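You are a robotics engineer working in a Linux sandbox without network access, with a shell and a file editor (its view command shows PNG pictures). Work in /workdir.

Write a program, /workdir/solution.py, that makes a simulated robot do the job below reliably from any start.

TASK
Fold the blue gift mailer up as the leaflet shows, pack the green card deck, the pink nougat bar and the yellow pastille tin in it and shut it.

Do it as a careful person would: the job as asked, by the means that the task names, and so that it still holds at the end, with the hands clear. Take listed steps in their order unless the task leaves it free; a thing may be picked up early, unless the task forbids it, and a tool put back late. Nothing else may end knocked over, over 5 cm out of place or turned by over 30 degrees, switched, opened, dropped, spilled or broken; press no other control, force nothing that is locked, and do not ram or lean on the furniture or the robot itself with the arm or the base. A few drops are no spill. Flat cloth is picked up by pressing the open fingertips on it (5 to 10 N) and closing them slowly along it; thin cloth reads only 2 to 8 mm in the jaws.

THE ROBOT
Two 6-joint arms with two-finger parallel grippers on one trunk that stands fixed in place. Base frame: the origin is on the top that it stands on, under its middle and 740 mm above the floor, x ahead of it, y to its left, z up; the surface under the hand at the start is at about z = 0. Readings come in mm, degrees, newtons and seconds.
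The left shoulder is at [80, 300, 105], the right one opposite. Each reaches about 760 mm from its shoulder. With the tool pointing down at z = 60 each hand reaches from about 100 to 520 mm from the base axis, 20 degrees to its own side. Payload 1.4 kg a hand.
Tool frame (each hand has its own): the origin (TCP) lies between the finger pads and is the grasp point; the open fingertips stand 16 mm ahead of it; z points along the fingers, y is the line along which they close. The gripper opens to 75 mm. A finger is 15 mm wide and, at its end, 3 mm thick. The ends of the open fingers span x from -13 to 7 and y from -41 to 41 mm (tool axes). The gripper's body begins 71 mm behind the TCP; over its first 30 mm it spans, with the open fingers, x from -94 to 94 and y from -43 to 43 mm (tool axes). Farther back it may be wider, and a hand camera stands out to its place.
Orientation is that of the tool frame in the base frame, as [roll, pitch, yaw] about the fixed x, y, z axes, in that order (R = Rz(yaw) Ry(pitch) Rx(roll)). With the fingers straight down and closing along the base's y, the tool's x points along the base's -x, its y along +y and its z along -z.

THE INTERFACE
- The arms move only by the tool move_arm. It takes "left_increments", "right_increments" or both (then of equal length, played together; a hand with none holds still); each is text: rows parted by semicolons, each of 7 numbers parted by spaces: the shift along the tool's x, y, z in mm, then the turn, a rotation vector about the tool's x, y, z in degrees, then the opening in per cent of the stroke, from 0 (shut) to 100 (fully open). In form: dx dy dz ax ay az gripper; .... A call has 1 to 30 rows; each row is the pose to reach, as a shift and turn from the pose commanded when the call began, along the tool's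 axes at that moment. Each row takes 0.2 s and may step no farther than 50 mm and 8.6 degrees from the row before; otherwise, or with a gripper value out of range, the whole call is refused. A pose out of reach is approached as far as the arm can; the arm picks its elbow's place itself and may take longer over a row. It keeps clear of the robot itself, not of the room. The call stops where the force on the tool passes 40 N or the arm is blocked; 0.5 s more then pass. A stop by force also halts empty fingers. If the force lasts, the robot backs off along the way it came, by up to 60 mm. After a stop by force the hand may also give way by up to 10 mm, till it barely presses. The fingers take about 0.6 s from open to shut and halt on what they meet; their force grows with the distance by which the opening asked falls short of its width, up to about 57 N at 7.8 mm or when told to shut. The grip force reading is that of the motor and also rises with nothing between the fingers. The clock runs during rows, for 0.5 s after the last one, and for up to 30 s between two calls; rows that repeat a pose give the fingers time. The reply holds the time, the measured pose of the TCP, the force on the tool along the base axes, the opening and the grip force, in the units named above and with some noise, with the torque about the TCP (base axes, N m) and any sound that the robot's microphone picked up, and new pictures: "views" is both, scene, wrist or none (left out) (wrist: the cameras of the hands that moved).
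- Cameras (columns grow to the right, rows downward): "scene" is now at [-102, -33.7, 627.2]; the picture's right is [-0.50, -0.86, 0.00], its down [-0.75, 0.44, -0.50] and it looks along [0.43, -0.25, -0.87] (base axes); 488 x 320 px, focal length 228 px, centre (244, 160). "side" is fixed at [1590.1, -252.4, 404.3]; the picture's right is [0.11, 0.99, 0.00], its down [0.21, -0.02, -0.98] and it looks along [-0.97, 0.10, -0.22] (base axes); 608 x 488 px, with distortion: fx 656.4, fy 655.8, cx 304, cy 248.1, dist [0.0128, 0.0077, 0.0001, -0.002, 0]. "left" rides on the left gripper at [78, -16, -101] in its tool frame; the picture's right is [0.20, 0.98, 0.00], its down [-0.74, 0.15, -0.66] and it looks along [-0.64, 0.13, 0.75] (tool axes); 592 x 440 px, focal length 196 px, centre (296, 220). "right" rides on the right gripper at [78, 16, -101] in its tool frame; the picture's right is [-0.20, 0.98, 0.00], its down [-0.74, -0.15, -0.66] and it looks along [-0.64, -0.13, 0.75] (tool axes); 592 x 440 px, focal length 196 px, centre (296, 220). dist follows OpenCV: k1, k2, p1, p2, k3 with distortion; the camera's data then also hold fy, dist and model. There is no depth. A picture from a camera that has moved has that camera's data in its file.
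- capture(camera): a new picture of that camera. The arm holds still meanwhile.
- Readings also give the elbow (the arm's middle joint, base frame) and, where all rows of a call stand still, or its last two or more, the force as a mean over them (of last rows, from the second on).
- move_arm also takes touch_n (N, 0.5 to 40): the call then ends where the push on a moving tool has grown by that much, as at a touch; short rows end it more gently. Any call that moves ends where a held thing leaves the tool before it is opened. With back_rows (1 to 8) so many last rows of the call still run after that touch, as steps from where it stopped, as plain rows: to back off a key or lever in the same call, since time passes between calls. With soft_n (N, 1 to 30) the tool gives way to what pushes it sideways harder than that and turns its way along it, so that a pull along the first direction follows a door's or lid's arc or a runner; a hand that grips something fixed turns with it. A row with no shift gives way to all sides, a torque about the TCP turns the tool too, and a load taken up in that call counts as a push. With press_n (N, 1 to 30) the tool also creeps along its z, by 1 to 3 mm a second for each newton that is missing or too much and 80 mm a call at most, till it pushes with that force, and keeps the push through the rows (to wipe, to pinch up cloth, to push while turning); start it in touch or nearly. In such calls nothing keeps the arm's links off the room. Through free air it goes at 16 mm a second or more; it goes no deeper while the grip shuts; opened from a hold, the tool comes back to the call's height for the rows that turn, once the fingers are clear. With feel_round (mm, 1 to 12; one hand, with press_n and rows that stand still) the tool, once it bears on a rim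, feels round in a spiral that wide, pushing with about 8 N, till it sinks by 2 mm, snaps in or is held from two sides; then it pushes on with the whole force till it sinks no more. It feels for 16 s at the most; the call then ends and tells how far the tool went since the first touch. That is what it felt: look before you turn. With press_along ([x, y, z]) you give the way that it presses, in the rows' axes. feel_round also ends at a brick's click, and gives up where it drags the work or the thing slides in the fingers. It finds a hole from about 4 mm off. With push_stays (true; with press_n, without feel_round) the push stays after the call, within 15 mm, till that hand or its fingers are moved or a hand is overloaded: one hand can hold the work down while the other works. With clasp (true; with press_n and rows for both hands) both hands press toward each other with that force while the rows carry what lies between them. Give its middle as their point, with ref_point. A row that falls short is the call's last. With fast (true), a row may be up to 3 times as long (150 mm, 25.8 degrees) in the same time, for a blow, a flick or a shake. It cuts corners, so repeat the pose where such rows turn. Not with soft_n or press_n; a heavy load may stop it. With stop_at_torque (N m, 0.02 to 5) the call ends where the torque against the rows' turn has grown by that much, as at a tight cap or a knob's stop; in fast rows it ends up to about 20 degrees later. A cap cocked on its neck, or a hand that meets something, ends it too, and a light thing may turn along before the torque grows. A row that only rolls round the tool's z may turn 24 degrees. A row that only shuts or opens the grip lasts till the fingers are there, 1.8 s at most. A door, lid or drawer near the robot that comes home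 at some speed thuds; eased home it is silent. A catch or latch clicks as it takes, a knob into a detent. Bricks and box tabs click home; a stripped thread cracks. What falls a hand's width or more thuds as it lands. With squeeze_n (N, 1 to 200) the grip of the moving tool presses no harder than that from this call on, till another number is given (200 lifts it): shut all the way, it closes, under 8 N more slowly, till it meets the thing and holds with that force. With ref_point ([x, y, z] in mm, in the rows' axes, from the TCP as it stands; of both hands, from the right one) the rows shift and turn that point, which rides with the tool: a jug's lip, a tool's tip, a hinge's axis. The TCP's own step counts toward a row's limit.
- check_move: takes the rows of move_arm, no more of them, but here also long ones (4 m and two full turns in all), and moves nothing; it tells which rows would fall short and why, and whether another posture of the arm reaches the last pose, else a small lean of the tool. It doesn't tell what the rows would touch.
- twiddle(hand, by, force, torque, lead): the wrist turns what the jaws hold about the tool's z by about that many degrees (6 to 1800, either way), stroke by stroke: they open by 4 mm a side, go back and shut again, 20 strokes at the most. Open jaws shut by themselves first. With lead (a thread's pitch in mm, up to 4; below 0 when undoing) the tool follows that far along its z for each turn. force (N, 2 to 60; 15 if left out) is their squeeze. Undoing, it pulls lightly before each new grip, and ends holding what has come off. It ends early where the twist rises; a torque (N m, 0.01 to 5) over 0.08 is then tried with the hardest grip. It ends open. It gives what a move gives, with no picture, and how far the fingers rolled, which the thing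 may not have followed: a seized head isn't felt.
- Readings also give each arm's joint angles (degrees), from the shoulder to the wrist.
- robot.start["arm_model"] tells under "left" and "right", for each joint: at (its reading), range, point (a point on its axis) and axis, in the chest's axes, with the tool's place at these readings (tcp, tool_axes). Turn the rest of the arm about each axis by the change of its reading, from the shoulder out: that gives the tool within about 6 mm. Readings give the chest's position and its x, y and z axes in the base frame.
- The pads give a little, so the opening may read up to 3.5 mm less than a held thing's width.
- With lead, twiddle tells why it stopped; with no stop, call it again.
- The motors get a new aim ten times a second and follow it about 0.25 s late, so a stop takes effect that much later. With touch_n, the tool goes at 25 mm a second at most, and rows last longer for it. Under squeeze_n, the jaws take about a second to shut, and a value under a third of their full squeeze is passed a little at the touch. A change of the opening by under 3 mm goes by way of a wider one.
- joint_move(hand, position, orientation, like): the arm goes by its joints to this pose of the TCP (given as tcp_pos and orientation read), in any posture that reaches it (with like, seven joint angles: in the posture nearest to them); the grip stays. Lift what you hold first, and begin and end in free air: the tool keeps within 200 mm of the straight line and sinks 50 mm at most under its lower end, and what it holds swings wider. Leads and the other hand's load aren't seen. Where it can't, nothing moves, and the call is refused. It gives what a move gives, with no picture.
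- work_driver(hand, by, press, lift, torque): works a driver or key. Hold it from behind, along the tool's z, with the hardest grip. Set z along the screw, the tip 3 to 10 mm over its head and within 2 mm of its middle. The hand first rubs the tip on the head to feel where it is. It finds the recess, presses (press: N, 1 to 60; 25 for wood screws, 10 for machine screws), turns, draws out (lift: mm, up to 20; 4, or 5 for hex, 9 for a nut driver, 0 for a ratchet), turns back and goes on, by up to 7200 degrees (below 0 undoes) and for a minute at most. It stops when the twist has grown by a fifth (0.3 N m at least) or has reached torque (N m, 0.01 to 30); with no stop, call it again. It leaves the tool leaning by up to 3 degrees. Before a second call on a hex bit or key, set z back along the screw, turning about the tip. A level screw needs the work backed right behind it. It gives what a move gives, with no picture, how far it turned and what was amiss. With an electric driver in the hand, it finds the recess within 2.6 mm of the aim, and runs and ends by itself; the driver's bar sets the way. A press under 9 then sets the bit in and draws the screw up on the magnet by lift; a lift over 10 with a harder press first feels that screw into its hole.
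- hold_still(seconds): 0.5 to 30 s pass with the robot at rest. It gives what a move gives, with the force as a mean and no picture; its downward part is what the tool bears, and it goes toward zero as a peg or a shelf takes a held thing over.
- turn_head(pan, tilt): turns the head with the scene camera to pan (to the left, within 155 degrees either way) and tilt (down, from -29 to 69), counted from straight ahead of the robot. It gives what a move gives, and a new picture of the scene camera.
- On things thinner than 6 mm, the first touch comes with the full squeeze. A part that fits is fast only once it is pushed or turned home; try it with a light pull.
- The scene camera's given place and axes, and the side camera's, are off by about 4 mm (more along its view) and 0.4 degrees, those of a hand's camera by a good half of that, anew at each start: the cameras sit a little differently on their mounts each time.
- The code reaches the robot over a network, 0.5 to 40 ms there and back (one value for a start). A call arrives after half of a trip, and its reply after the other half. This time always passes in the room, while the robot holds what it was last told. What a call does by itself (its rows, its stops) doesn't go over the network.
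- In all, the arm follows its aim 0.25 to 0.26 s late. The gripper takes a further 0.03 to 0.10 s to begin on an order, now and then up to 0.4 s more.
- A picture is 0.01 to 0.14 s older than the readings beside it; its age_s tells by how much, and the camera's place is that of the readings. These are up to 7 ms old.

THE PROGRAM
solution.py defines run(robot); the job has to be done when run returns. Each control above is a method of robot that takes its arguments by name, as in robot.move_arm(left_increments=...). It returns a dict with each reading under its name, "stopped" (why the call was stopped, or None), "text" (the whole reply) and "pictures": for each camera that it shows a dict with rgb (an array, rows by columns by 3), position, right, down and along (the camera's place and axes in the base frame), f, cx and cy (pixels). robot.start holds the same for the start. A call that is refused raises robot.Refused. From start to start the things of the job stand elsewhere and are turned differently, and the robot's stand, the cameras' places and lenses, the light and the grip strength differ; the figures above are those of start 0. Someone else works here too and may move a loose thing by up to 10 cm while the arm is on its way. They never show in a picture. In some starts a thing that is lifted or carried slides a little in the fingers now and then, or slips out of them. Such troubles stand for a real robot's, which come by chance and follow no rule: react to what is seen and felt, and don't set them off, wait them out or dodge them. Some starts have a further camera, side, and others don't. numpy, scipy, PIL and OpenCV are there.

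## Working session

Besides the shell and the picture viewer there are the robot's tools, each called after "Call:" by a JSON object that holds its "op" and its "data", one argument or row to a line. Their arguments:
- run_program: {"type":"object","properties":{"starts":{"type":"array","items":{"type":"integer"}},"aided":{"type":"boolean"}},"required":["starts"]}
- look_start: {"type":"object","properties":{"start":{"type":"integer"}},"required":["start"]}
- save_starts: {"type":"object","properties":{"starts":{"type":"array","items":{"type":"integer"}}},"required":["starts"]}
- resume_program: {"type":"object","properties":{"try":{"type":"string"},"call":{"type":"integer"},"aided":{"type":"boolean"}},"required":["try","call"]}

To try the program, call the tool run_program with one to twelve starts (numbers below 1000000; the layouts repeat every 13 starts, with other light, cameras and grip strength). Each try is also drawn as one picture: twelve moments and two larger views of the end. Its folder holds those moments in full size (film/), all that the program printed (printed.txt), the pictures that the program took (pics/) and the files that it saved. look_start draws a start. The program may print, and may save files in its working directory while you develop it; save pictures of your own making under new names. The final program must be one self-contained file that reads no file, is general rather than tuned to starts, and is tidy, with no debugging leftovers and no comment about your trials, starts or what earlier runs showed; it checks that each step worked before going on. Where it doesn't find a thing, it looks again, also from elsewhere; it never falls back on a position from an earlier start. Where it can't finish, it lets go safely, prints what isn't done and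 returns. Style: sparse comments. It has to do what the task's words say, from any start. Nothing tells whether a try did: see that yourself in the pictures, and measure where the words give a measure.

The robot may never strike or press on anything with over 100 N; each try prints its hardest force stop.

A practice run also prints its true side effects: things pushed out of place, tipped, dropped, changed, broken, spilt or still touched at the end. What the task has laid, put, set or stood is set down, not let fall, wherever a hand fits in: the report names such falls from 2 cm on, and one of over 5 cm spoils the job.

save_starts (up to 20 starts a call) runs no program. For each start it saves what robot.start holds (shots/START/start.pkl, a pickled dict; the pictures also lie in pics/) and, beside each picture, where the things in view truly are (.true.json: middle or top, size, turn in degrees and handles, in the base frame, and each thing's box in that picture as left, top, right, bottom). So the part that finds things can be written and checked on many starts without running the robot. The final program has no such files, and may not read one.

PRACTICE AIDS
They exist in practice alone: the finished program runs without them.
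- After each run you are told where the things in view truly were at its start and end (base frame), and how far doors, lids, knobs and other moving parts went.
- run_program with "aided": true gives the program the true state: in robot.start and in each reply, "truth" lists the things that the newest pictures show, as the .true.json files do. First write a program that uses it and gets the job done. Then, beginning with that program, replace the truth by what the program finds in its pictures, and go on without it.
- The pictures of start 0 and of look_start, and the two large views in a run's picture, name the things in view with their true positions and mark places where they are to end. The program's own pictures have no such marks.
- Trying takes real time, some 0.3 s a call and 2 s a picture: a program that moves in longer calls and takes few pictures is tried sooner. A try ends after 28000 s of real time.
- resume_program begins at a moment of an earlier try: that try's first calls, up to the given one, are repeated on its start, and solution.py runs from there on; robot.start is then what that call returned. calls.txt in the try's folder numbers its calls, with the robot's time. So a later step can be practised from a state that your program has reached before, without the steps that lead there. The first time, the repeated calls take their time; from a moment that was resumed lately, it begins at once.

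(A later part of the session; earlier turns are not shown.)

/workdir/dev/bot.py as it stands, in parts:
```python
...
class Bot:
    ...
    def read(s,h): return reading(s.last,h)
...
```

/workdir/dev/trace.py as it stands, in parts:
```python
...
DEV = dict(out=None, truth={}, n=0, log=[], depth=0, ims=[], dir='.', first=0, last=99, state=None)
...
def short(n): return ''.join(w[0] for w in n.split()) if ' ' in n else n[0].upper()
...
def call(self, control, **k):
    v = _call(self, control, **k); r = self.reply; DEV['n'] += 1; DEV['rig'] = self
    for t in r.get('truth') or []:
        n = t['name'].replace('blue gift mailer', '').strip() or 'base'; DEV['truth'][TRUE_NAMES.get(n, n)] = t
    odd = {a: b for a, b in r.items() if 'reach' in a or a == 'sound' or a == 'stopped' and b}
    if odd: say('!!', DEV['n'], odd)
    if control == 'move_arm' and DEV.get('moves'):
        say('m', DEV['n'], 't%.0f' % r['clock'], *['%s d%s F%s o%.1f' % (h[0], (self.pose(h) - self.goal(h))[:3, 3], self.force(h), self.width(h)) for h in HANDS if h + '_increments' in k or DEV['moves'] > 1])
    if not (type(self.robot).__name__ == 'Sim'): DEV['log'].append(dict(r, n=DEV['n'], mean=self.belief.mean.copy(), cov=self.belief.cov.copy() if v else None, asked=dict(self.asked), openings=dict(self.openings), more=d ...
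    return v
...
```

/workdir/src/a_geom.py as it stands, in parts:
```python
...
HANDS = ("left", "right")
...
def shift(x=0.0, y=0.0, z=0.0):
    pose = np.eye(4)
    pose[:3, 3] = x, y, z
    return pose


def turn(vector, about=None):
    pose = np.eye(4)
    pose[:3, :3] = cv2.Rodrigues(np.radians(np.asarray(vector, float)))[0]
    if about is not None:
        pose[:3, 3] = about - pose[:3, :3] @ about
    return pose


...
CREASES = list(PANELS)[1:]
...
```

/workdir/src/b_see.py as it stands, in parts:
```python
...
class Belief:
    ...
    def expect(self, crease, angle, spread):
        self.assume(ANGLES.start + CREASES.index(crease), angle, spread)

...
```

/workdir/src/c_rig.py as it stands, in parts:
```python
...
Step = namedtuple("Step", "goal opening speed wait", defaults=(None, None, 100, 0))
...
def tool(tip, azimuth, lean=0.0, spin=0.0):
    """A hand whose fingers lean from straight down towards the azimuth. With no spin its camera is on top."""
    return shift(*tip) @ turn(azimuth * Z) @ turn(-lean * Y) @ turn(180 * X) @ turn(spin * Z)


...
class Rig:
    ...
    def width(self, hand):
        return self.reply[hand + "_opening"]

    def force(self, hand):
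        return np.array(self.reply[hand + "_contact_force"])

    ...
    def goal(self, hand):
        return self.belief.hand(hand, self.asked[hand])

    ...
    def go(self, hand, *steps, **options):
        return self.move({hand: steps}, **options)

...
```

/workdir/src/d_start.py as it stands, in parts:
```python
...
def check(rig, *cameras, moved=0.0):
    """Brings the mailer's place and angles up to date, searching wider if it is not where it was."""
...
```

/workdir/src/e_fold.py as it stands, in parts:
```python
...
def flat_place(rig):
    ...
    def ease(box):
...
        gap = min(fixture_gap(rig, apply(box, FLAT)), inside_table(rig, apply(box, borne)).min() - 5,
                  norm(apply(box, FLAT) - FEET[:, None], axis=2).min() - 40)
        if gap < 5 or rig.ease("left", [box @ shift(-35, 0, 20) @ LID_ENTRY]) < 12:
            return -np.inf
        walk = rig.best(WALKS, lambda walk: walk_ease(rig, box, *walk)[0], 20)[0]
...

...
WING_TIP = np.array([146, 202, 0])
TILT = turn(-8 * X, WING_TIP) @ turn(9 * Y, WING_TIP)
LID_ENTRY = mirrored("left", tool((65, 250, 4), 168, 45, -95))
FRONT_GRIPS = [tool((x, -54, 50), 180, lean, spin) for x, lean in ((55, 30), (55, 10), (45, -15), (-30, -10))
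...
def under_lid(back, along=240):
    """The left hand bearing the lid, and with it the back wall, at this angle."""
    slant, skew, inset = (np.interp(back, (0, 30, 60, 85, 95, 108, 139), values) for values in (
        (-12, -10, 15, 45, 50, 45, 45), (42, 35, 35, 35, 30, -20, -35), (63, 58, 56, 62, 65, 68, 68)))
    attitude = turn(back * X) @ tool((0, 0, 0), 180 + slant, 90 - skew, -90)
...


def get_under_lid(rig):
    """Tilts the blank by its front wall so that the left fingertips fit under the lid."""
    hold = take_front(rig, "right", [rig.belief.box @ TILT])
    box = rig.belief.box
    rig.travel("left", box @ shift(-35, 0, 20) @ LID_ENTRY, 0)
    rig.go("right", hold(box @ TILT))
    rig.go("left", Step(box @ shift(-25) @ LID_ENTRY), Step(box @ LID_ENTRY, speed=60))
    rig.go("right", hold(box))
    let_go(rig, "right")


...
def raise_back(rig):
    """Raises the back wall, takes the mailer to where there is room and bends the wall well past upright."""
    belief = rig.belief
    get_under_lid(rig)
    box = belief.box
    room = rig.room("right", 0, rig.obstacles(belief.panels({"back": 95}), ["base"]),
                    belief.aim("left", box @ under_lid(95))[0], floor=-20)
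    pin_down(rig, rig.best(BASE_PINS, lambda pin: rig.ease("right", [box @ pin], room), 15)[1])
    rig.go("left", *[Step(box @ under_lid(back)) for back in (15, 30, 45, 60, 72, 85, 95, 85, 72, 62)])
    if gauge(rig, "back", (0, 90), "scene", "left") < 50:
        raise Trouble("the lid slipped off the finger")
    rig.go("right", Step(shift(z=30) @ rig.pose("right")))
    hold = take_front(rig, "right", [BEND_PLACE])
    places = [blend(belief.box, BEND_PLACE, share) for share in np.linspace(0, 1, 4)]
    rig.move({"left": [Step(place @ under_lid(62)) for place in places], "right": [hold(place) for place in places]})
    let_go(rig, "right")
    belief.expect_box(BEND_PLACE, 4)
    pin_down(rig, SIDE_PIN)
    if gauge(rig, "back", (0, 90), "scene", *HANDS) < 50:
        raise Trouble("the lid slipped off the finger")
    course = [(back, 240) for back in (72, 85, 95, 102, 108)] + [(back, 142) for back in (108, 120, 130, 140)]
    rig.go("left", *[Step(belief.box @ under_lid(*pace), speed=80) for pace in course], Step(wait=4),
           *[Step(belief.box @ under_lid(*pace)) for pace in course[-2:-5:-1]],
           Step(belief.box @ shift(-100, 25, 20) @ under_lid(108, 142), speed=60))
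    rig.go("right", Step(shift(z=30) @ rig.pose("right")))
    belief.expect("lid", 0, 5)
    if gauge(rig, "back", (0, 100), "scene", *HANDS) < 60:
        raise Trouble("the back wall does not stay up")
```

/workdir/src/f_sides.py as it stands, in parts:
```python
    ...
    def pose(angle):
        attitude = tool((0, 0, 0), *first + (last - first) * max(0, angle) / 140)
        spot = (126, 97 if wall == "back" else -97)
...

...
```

View /workdir/tmp/a.png

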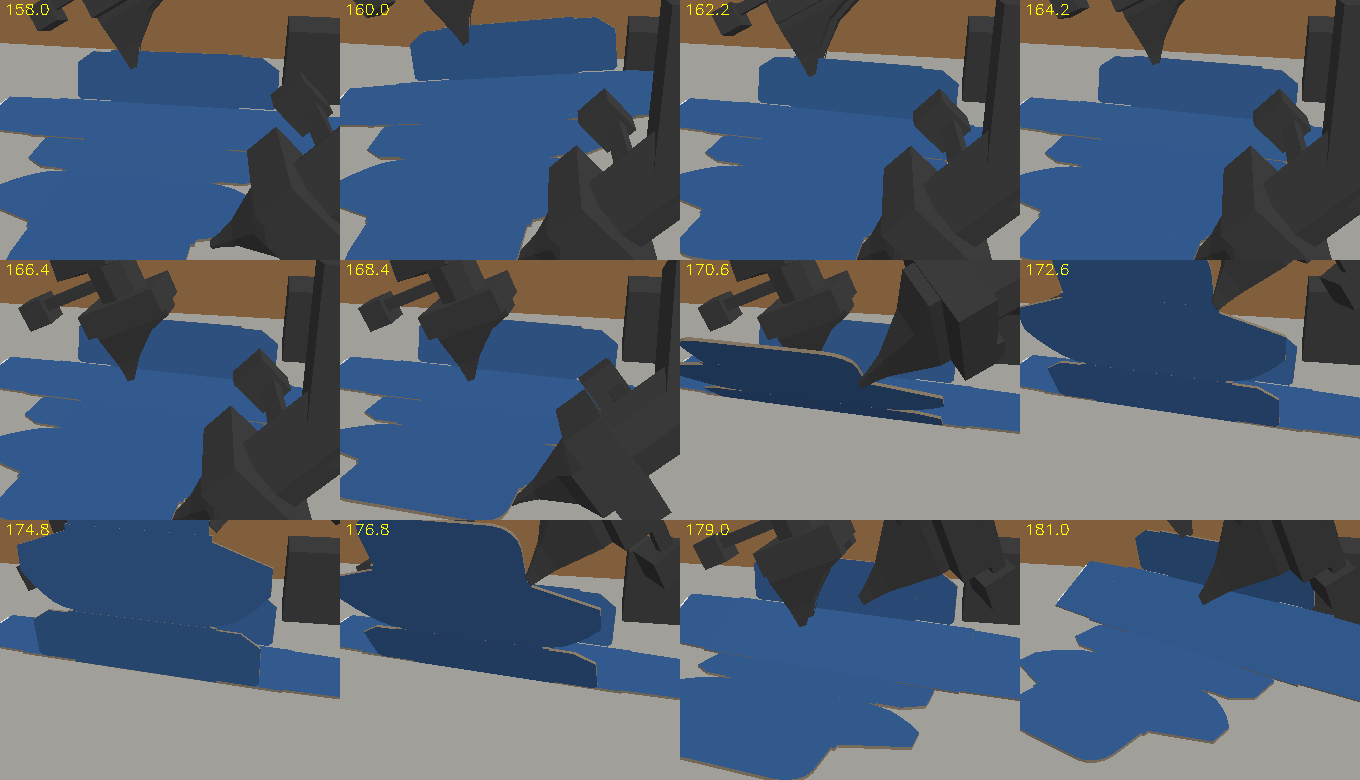

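```bash
cd /workdir && python - <<'EOF'
s=open('/workdir/src/e_fold.py').read()
s=s.replace("turn(-8 * X, WING_TIP) @ turn(9 * Y, WING_TIP)","turn(-9 * X, WING_TIP) @ turn(10 * Y, WING_TIP)").replace("tool((65, 250, 4), 168, 45, -95)","tool((58, 247, 5), 171, 57, -90)")
s=s.replace("(-12, -10, 15, 45, 50, 45, 45), (42, 35, 35, 35, 30, -20, -35), (63, 58, 56, 62, 65, 68, 68)","(-9, -12, 10, 40, 50, 45, 45), (33, 22, 33, 35, 30, -20, -35), (58, 50, 52, 58, 62, 68, 68)")
s=s.replace('''    rig.go("left", *[Step(box @ under_lid(back)) for back in (15,''','''    belief.expect("back", 4, 2)
    belief.expect("lid", 2, 2)
    check(rig, "scene", *HANDS, moved=6)
    rig.go("left", *[Step(belief.box @ under_lid(back)) for back in (15,''').replace("shift(-35, 0, 20) @ LID","shift(-38, 0, 20) @ LID").replace("shift(-25) @ LID","shift(-33) @ LID")
open('/workdir/src/e_fold.py','w').write(s)
s=open('/workdir/dev/trace.py').read()
s=s.replace("""if control == 'move_arm' and DEV.get('moves'):""","""if control == 'move_arm' and DEV.get('moves'):
        T = DEV['truth']; b = T.get('base', {}); old = DEV.setdefault('old', {}); ch = ['%s%.0f' % (short(c), T[c]['now']) for c in CREASES if 'now' in T.get(c, {}) and abs(T[c]['now'] - old.get(c, 0)) > 1.5 and not old.update({c: T[c]['now']})]""")
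s=s.replace("""or DEV['moves'] > 1])""","""or DEV['moves'] > 1], '|', *['%.0f' % x for x in (*b.get('centre', ()), b.get('yaw', 0), b.get('tilt') or 0)], *ch)""").replace("""(self.pose(h) - self.goal(h))[:3, 3], self.force(h), self.width(h))""","""(self.pose(h) - self.goal(h))[:3, 3].round().astype(int), self.force(h).round().astype(int), self.width(h))""")
open('/workdir/dev/trace.py','w').write(s)
EOF
./rs 3 2 2 moves=1 & ./rs 11 2 2; wait;  ./so 3 2; ./so 11 2
```

```text
failed
failed
== 2 fold the back wall up
> get_under_lid call 84 t148
 > take_front right ([230. 103. 57. -94.]) call 84 t148
 m 85 t153 r d[1 -1 1] F[-3 0 -1] o34.0 | 228 106 2 -93 0 F72
 fit 86 r 1.00 box [223.7 105.5 -92.5] t0 r[-1.5 -0.2 0.4] F 73/72
 m 87 t155 r d[1 1 2] F[-2 -1 4] o2.8 | 230 108 2 -93 0
 hits {'Rfin-front': 9}
 m 88 t158 l d[0 1 0] F[-1 1 0] o0.0 | 230 108 2 -93 0
 m 89 t159 r d[0 0 -1] F[-1 2 -1] o2.7 | 234 104 55 -94 13
 m 90 t161 l d[0 0 0] F[-3 0 -1] o0.0 | 234 104 55 -94 14
 m 91 t162 r d[2 -1 2] F[-1 -3 8] o2.7 | 230 105 4 -94 3 F75
 m 92 t164 r d[0 0 -1] F[-2 -1 -2] o34.0 | 230 104 4 -94 3 F73
 hits {'Rfin-front': 8, 'Lfin-lid': 2, 'Lfin-tuck': 3}
m 93 t165 r d[0 0 1] F[-2 -1 2] o0.0 | 229 103 4 -94 2
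m 94 t166 r d[0 0 0] F[0 -4 -2] o0.0 | 229 103 4 -94 2
m 95 t167 r d[0 4 5] F[-1 -2 9] o0.0 | 229 103 2 -94 0 B3 L2
m 96 t168 r d[2 13 13] F[-1 1 22] o0.0 | 229 103 2 -94 0
fit 99 slr 0.98 box [225.3 102.1 -94.1] t0 r[-1.9 -0.4 -0.4] F 73/73 B 3/3 L 2/2
m 100 t174 l d[5 8 -2] F[0 7 0] o0.0 | 237 95 2 -98 0 B76 L4
m 101 t178 l d[0 1 -1] F[1 -1 -1] o0.0 | 238 94 2 -98 0 F71 B55 L1
 fit 103 sl 0.39 box [224.6 99.9 -94.6] t0 l[17.1 14.4 0.8] r[2.9 7.8 -0.2] F 73/71 B 66/55 L 2/1
 hits {'Lfin-tuck': 9, 'Rfin-base': 38, 'Lfin-lid': 7}
m 104 t180 r d[0 0 -1] F[0 1 0] o0.0 | 234 92 3 -98 1 B52
> take_front right ([218. 10. 0. -88.]) call 104 t180
 m 105 t183 r d[-1 1 1] F[0 -1 0] o34.0 | 234 92 3 -98 1
 fit 106 r 0.19 box [226.1 97.9 -94.3] t1 l[18.5 9. 1.3] r[0.7 0.8 0.3] F 73/72 B 66/52
 fit 107 s 0.96 box [243.5 83.4 -94.3] t1 l[5.3 -9.2 0.8] r[-12.1 -17.2 0.3] F 73/72 B 65/52
 fit 107 r 0.26 box [242.9 84.1 -94.4] t1 l[5.6 -8.7 0.7] r[-11.1 -16.4 0.2] F 73/72 B 65/52 L 2/1
 m 108 t184 r d[0 0 0] F[-2 -2 0] o34.0 | 234 92 3 -98 1
 fit 109 r 0.41 box [237.1 88.2 -97.2] t1 l[0.7 -5.2 -0.2] r[-3.5 -6.3 0.8] F 73/72 B 64/52 L 2/1
 fit 110 s 0.97 box [242.4 84.2 -94.7] t1 l[5.1 -8.2 0.2] r[-9.3 -15.4 0.7] F 73/72 B 64/52
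 fit 110 r 0.40 box [236.9 87.6 -96.6] t1 l[1.9 -3.5 -0.6] r[-4.6 -6. 0.8] F 73/72 B 63/52 L 2/1
 m 111 t186 r d[-21 9 2] F[-13 1 10] o1.9 | 262 93 2 -99 0 F38 B61
 hits {'Lfin-tuck': 3, 'Rfin-base': 29, 'Rfin-front': 26, 'Lfin-lid': 6, 'Lfin-left wing': 10}
m 112 t188 l d[9 4 5] F[2 4 6] o0.0 r d[-8 8 2] F[-6 3 6] o0.2 | 260 13 2 -94 0 B64
m 113 t190 r d[0 0 -1] F[-2 1 -1] o34.0 | 231 2 6 -92 4 F72 B51
m 114 t195 r d[1 0 0] F[-1 0 1] o0.0 | 229 -1 4 -92 3
m 115 t195 r d[0 0 1] F[0 4 1] o0.0 | 228 -2 4 -92 2
m 116 t196 r d[0 0 1] F[1 4 -1] o0.0 | 228 -3 2 -92 0 B53
m 117 t197 r d[1 0 4] F[2 -4 18] o0.0 | 227 -3 2 -92 0
m 118 t198 r d[0 4 5] F[0 2 20] o0.0 | 227 -3 2 -92 0 B34 L-1
 fit 121 slr 0.94 box [223.2 -0.7 -91.5] t0 l[1.1 1.8 -0.5] r[-0.2 2. -0.4] F 73/73 B 32/34
 hits {'Lfin-left wing': 16, 'Rfin-front': 26, 'Lfin-lid': 16, 'Lfin-tuck': 3, 'Rfin-right inner': 28}
FAILED ['run:66', 'raise_back:214'] Trouble('the lid slipped off the finger')
end t197.6 {} box [223.2 -0.7 -91.5] t0 l[1.1 1.8 -0.5] r[-0.2 2. -0.4] F 73/73 B 32/34
items ([442.8, 387.7, 8.1], 89.7, 0) ([229.0, -412.0, 8.0], 85.0, 0) ([37.4, -471.1, 8.1], -0.4, 0)
== 2 fold the back wall up
> get_under_lid call 71 t142
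 > take_front right ([253. 206. 57. -92.]) call 71 t142
 fit 73 r 1.00 box [246.4 208.4 -90.7] t0 r[-1.7 -0.2 -0.1] F 72/72
 hits {'Rfin-front': 8}
FAILED ['run:66', 'raise_back:195', 'get_under_lid:179', 'travel:223'] Trouble('the left hand cannot reach its place')
end t148.4 {} box [246.4 208.4 -90.7] t0 r[-2.4 1.6 -0.7] F 72/72
items ([435.0, 529.0, 8.0], 139.0, 0) ([20.0, -131.5, 8.1], -30.4, 0) ([240.9, -311.5, 8.0], -0.0, 0)
```

```bash
cd /workdir && wc -l src/*.py && cat src/e_fold.py
```

```text
  210 src/a_geom.py
  418 src/b_see.py
  276 src/c_rig.py
  288 src/d_start.py
  222 src/e_fold.py
  101 src/f_sides.py
   21 src/h_run.py
 1536 total


# ---------------------------------------------------------------- the front wall

PINS = [tool((x, 38, CARD + 3), azimuth, lean, spin) for x, lean in ((-15, 30), (-50, 15), (-70, 35))
        for spin in (90, 135, 45) for azimuth in (0, -25)]
WALKS = list(itertools.product(HANDS, (40, 62, -40)))
WALK_OPENING = 44


def on_front(finger, angle, under, yaw, roll, lean):
    """A right hand with one finger against the front wall, its tip reaching that far under the wall's edge."""
    pose = turn(yaw * Z) @ turn(roll * Y) @ tool((0, 0, 0), 90, lean)
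    radius, under = (73, under) if angle + lean < 90 else (73 - under, 0)
    point = apply(fold({"front": angle})["front"], (23 * finger, -54 - radius, 0))
    return shift(*point) @ pose @ shift(-5, -finger * (WALK_OPENING / 2 + 1), under)


# Poses and pushes by which the fingertips lift the wall's edge by friction, in turns, and then fold the wall.
LANDING = shift(y=-4, z=0.5) @ on_front(-1, 0, 0, -4, -2, 0)
WALK = [(on_front(*pace), 8) for pace in (
    (-1, 0, 0.5, -4, -2, 0), (-1, 4, -1, -4, 3.5, 0), (1, 4, 1.8, 4, 3.5, 2), (1, 9, 2.5, 4, -4, 10),
    (-1, 9, 6.5, -4, -5, 10), (-1, 18, 6.5, -4, 8, 12), (1, 18, 13, 8, 8, 12), (1, 26, 12, 10, 4, 10))]
ARC = [(on_front(1, angle, 12, np.interp(angle, (26, 90), (10, 0)), 0, np.interp(angle, (80, 120), (10, 3))),
        np.interp(angle, (26, 70), (7, 2))) for angle in np.linspace(36, 139, 11)]


def walk_ease(rig, box, hand, offset):
    """The best way for the other hand to pin the base while this one folds the front wall, with its ease."""
    poses = [box @ mirrored(hand, shift(offset) @ pose) for pose, _ in ARC[::-2] + [(shift(z=25) @ LANDING, 0)] + WALK]
    ease = rig.ease(hand, poses, rig.room(hand, WALK_OPENING, rig.fixtures, REST, floor=-20))
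    if ease < 0:
        return ease - 20, None
    wall = [slab(fold({"front": 137}, box)["front"], PANELS["front"][3])] + rig.fixtures
    rooms = [rig.room(OTHER[hand], 0, wall, rig.belief.aim(hand, pose)[0], floor=-20) for pose in poses[:7:3]]
    room, pin = rig.best([mirrored(hand, pin) for pin in PINS], lambda pin: rig.ease(
        OTHER[hand], [shift(z=z) @ box @ pin for z in (0, 30)], lambda q: min(room(q) for room in rooms)), 20)
    return min(ease, room), pin


def flat_place(rig):
    """A pose of the blank at which the hands can fold its front and back wall."""
    def ease(box):
        borne = np.vstack([PANELS["base"][3], WING_TIP])
        gap = min(fixture_gap(rig, apply(box, FLAT)), inside_table(rig, apply(box, borne)).min() - 5,
                  norm(apply(box, FLAT) - FEET[:, None], axis=2).min() - 40)
        if gap < 5 or rig.ease("left", [box @ shift(-38, 0, 20) @ LID_ENTRY]) < 12:
            return -np.inf
        walk = rig.best(WALKS, lambda walk: walk_ease(rig, box, *walk)[0], 20)[0]
        return min(gap + 4, walk, grip_ease(rig, "right", [box, box @ TILT], 76)[0])

    places = sorted(cuboid(range(180, 321, 20), range(-200, 221, 20), range(-120, -59, 15)),
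                    key=lambda place: norm((place - [215, 0, -90]) * [1, 1, 2]))
    return rig.best([planar(*place) for place in places], ease, 20)[1]


def fold_front(rig):
    belief = rig.belief
    _, (hand, offset) = rig.best(WALKS, lambda walk: walk_ease(rig, belief.box, *walk)[0], 20)
    other, pin = OTHER[hand], walk_ease(rig, belief.box, hand, offset)[1]
    if pin is None:
        raise Trouble("the front wall is out of reach")

    def place(pose):
        return belief.box @ mirrored(hand, shift(offset) @ pose)

    def steps(course, speed):
        return [Step(rig.pushing(hand, place(pose), push * belief.box[:3, 1]), speed=speed) for pose, push in course]

    rig.travel(hand, REST)
    rig.travel(other, shift(z=30) @ belief.box @ pin, 0)
    check(rig, other, "scene", moved=1)
    rig.go(other, Step(shift(z=6) @ belief.box @ pin))
    rig.press(other, belief.box @ pin, CARD, 27)
    for _ in range(5):
        rig.travel(hand, place(shift(0, -5, 25) @ LANDING), WALK_OPENING)
        check(rig, hand, moved=1)
        rig.go(hand, Step(shift(z=5) @ place(LANDING), speed=60))
        rig.press(hand, place(LANDING), 0, 0)
        rig.go(hand, *steps(WALK, 60))
        if gauge(rig, "front", (0, 40), hand) > 16:
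            break
        rig.go(hand, Step(place(shift(0, -10, 25) @ LANDING)))
    else:
        raise Trouble("no finger got under the front wall")
    rig.go(hand, *steps(ARC, 60), Step(wait=4), *steps(ARC[:2:-1], 100), Step(place(shift(0, -12, 18) @ ARC[3][0])))
    rig.go(other, Step(shift(z=30) @ belief.box @ pin))
    gauge(rig, "front", (0, 100), hand, other)
    rig.travel(other, REST)
    rig.travel(hand, REST)


def gauge(rig, crease, span, *cameras):
    """Measures a crease's angle, which may be anywhere in a span."""
    belief, views = rig.belief, rig.look(*cameras)
    angle = max(np.arange(span[0], span[1] + 1, 4), key=lambda a: agreement(views, belief.panels({crease: a})))
    belief.expect(crease, angle, 4)
    belief.cov[PLACE, PLACE] += np.diag([4, 4, 0.6])
    belief.fit(views)
    return belief.angles[crease]


def raise_front(rig):
    slide(rig, flat_place(rig))
    fold_front(rig)


# ---------------------------------------------------------------- the back wall

WING_TIP = np.array([146, 202, 0])
TILT = turn(-9 * X, WING_TIP) @ turn(10 * Y, WING_TIP)
LID_ENTRY = mirrored("left", tool((58, 247, 5), 171, 57, -90))
FRONT_GRIPS = [tool((x, -54, 50), 180, lean, spin) for x, lean in ((55, 30), (55, 10), (45, -15), (-30, -10))
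               for spin in (180, 0)]
BASE_PINS = [tool((45, -12, CARD), azimuth, lean, spin) for lean in (25, 10) for azimuth in (180, 150)
             for spin in (180, 0)]
SIDE_PIN = tool((215, 30, CARD), 90, 0, 180)
BEND_PLACE = planar(218, 10, -88)
FINGER_EDGES = np.array([(x, side * thick, z) for a, b in zip(FINGER, FINGER[1:4])
                         for z, low, thick in np.linspace(a, b, 12) for x in (low, 5) for side in (1, -1)])


def on_wall(hand, box, front, grip):
    return box @ turn((90 - front) * X, PANELS["front"][1]) @ mirrored(hand, grip)


def grip_ease(rig, hand, boxes, front):
    """A hand's best grip on the front wall for taking the mailer through these poses, with its ease."""
    clearance = rig.room(hand, 30, rig.fixtures, REST)
    boxes = [*boxes, shift(z=40) @ boxes[0]]
    return rig.best(FRONT_GRIPS, lambda grip: rig.ease(hand, [on_wall(hand, box, front, grip) for box in boxes],
                                                       clearance), 20)


def take_front(rig, hand, boxes):
    """Grips the front wall. Returns a function that gives the step to a pose of the mailer and an angle of the wall."""
    belief = rig.belief
    _, grip = grip_ease(rig, hand, [belief.box, *boxes], belief.angles["front"])

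    def hold(box, front=belief.angles["front"]):
        return Step(on_wall(hand, box, front, grip), speed=80)

    for _ in range(4):
        box = belief.box
        rig.travel(hand, hold(shift(z=40) @ box).goal, 34)
        check(rig, hand, moved=2)
        if norm((belief.box - box)[:3, 3]) < 12:
            break
    rig.go(hand, hold(shift(z=38) @ belief.box), hold(belief.box), Step(opening=0, wait=0.6), squeeze_n=40)
    return hold


def let_go(rig, hand):
    rig.go(hand, Step(opening=34, wait=0.4), Step(shift(z=45) @ rig.goal(hand)))


def against(flaps, angles, spot, attitude):
    """The shut right hand against the outer face of flaps that lie in one plane, its tip at a spot of the blank."""
    panel = fold(angles)[flaps[0]]
    pose = shift(*apply(panel, (*spot, 0))) @ attitude
    points = apply(inv(panel) @ pose, FINGER_EDGES)
    over = np.any([(abs(points - middle[:3, 3]) < half + 2)[:, :2].all(1)
                   for name, middle, half in STRIPS if name in flaps], 0)
    return shift(*-points[over, 2].max() * panel[:3, 2]) @ pose


def under_lid(back, along=240):
    """The left hand bearing the lid, and with it the back wall, at this angle."""
    slant, skew, inset = (np.interp(back, (0, 30, 60, 85, 95, 108, 139), values) for values in (
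        (-9, -12, 10, 40, 50, 45, 45), (33, 22, 33, 35, 30, -20, -35), (58, 50, 52, 58, 62, 68, 68)))
    attitude = turn(back * X) @ tool((0, 0, 0), 180 + slant, 90 - skew, -90)
    return mirrored("left", against(("lid", "tuck"), {"back": back}, (inset, along + max(0, 10 - back / 3)), attitude))


def get_under_lid(rig):
    """Tilts the blank by its front wall so that the left fingertips fit under the lid."""
    hold = take_front(rig, "right", [rig.belief.box @ TILT])
    box = rig.belief.box
    rig.travel("left", box @ shift(-38, 0, 20) @ LID_ENTRY, 0)
    rig.go("right", hold(box @ TILT))
    rig.go("left", Step(box @ shift(-33) @ LID_ENTRY), Step(box @ LID_ENTRY, speed=60))
    rig.go("right", hold(box))
    let_go(rig, "right")


def pin_down(rig, pin):
    rig.travel("right", shift(z=25) @ rig.belief.box @ pin, 0)
    rig.go("right", Step(shift(z=6) @ rig.belief.box @ pin))
    rig.press("right", rig.belief.box @ pin, CARD, 22)


def raise_back(rig):
    """Raises the back wall, takes the mailer to where there is room and bends the wall well past upright."""
    belief = rig.belief
    get_under_lid(rig)
    box = belief.box
    room = rig.room("right", 0, rig.obstacles(belief.panels({"back": 95}), ["base"]),
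                    belief.aim("left", box @ under_lid(95))[0], floor=-20)
    pin_down(rig, rig.best(BASE_PINS, lambda pin: rig.ease("right", [box @ pin], room), 15)[1])
    belief.expect("back", 4, 2)
    belief.expect("lid", 2, 2)
    check(rig, "scene", *HANDS, moved=6)
    rig.go("left", *[Step(belief.box @ under_lid(back)) for back in (15, 30, 45, 60, 72, 85, 95, 85, 72, 62)])
    if gauge(rig, "back", (0, 90), "scene", "left") < 50:
        raise Trouble("the lid slipped off the finger")
    rig.go("right", Step(shift(z=30) @ rig.pose("right")))
    hold = take_front(rig, "right", [BEND_PLACE])
    places = [blend(belief.box, BEND_PLACE, share) for share in np.linspace(0, 1, 4)]
    rig.move({"left": [Step(place @ under_lid(62)) for place in places], "right": [hold(place) for place in places]})
    let_go(rig, "right")
    belief.expect_box(BEND_PLACE, 4)
    pin_down(rig, SIDE_PIN)
    if gauge(rig, "back", (0, 90), "scene", *HANDS) < 50:
        raise Trouble("the lid slipped off the finger")
    course = [(back, 240) for back in (72, 85, 95, 102, 108)] + [(back, 142) for back in (108, 120, 130, 140)]
    rig.go("left", *[Step(belief.box @ under_lid(*pace), speed=80) for pace in course], Step(wait=4),
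           *[Step(belief.box @ under_lid(*pace)) for pace in course[-2:-5:-1]],
           Step(belief.box @ shift(-100, 25, 20) @ under_lid(108, 142), speed=60))
    rig.go("right", Step(shift(z=30) @ rig.pose("right")))
    belief.expect("lid", 0, 5)
    if gauge(rig, "back", (0, 100), "scene", *HANDS) < 60:
        raise Trouble("the back wall does not stay up")
```

```bash
cd /workdir && cat src/f_sides.py src/h_run.py
```

```text
# ---------------------------------------------------------------- ears and side walls

STATION = {"right": planar(220, 35, -88), "left": planar(220, -35, -92)}
# A right hand's azimuth, lean and spin at the start and at the end of folding each ear.
EAR_ATTITUDES = {"back": ((160, 63, 212), (149, 56, 165)), "front": ((160, 25, 150), (160, 25, 150))}


def fold_ear(rig, hand, wall):
    belief, ear, own = rig.belief, f"right {wall} ear", f"{hand} {wall} ear"
    first, last = np.array(EAR_ATTITUDES[wall])

    def pose(angle):
        attitude = tool((0, 0, 0), *first + (last - first) * max(0, angle) / 140)
        spot = (126, 97 if wall == "back" else -97)
        return belief.box @ mirrored(hand, against([ear], {**belief.angles, ear: angle}, spot, attitude))

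    for most in (142, 148, 152):
        start = belief.angles[own] - 16
        rig.travel(hand, pose(start) @ shift(z=-30), 0)
        check(rig, hand, moved=1)
        rig.go(hand, *[Step(pose(angle), speed=70) for angle in np.linspace(start, most, 9)], Step(wait=2),
               *[Step(pose(angle)) for angle in (120, 95, 70, 55)], Step(pose(55) @ shift(z=-35)))
        if gauge(rig, own, (0, 100), hand, "scene") > 64:
            return
    raise Trouble(f"the {own} does not stay in")


def under_side(angle):
    """The shut right hand under the far end of the side wall's three panels."""
    share = np.clip(angle / 70, 0, 1)
    attitude = blend(tool((0, 0, 0), 160, 45, 300), turn(22 * X) @ tool((0, 0, 0), 180, 25, -90), share)
    return against(["right inner"], {"right outer": angle}, (235 - 8 * share, 30 - 45 * share), attitude)


def rolling(angle):
    """Pose and opening with which the right hand has turned the inner wall over the top by this angle."""
    lean, radius = np.interp(angle, (110, 165), (25, 0)), np.interp(angle, (0, 180), (58, 50))
    x, z = 90 - radius * sin(angle) + 5 * cos(angle), 75 + radius * cos(angle) + 5 * sin(angle)
    opening = (96 - x) / cos(lean)
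    return shift(x, -15, z) @ turn(22 * X) @ tool((0, 0, 0), 180, lean, -90) @ shift(y=-opening / 2), opening


def raise_side(rig, hand):
    belief, holder, box = rig.belief, OTHER[hand], rig.belief.box
    hold, roll = by_lid(rig, holder), turn(-8 * Y, -93 * X)
    low = mirrored(hand, roll @ under_side(0))
    rig.travel(hand, box @ shift(30 * SIGN[hand], 0, -12) @ low, 0)
    rig.go(holder, hold(box @ turn(-8 * SIGN[hand] * Y, -93 * SIGN[hand] * X), 80))
    rig.move({holder: [Step(), Step(), hold(box, 75)],
              hand: [Step(box @ shift(z=-12) @ low), Step(box @ low),
                     *[Step(box @ mirrored(hand, under_side(angle)), speed=80) for angle in range(20, 91, 10)]]})
    belief.expect("back", 75, 4)
    for wall in EAR_ATTITUDES:
        belief.expect(f"{hand} {wall} ear", 90, 3)
    if gauge(rig, f"{hand} outer", (0, 100), "scene", *HANDS) < 75:
        raise Trouble(f"the {hand} wall did not come up")
    rig.go(holder, by_lid(rig, holder)(belief.box, 89, 3))
    belief.expect("back", 89, 3)


def roll_side(rig, hand):
    belief, box = rig.belief, rig.belief.box
    course = [rolling(angle) for angle in range(0, 181, 15)]
    rig.go(hand, *[Step(box @ mirrored(hand, pose), opening, 60) for pose, opening in course], Step(opening=0, wait=1),
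           squeeze_n=20)
    rig.go(hand, Step(opening=30), Step(rig.goal(hand) @ shift(z=-75)))
    for crease in ("outer", "top", "inner"):
        belief.expect(f"{hand} {crease}", 90, 2)
    belief.expect("front", 86, 4)
    check(rig, "scene", *HANDS, moved=3)


def take_lid(rig, hand):
    def grip():
        return rig.belief.panels()["lid"] @ mirrored(hand, LID_GRIP)

    rig.travel(hand, grip() @ shift(z=-75), 30)
    check(rig, hand, moved=1)
    rig.go(hand, Step(grip() @ shift(z=-70)), Step(grip()), Step(opening=0, wait=0.6), squeeze_n=40)


def leave_lid(rig, hand):
    rig.go(hand, Step(opening=30, wait=0.4), Step(rig.goal(hand) @ shift(z=-80)))


def fold_ears(rig, hand):
    holder = OTHER[hand]
    rig.go("left", by_lid(rig, "left")(STATION[hand], 82 if hand == "right" else 89))
    rig.belief.expect_box(STATION[hand], 4)
    if holder == "right":
        take_lid(rig, "right")
        leave_lid(rig, "left")
    for wall in EAR_ATTITUDES:
        fold_ear(rig, hand, wall)


def build_side(rig, hand):
    raise_side(rig, hand)
    roll_side(rig, hand)


# ---------------------------------------------------------------- the job

STAGES = [("find the mailer", survey),
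          ("fold the front wall up", raise_front),
          ("fold the back wall up", raise_back),
          ("fold the right ears in", lambda rig: fold_ears(rig, "right")),
          ("roll the right wall", lambda rig: build_side(rig, "right")),
          ("fold the left ears in", lambda rig: fold_ears(rig, "left")),
          ("roll the left wall", lambda rig: build_side(rig, "left"))]


def run(robot):
    rig = Rig(robot)
    for index, (_, stage) in enumerate(STAGES):
        try:
            stage(rig)
        except (Trouble, robot.Refused) as trouble:
            print(f"Stopped because {trouble}. Not done: " + "; ".join(name for name, _ in STAGES[index:]))
            return
```

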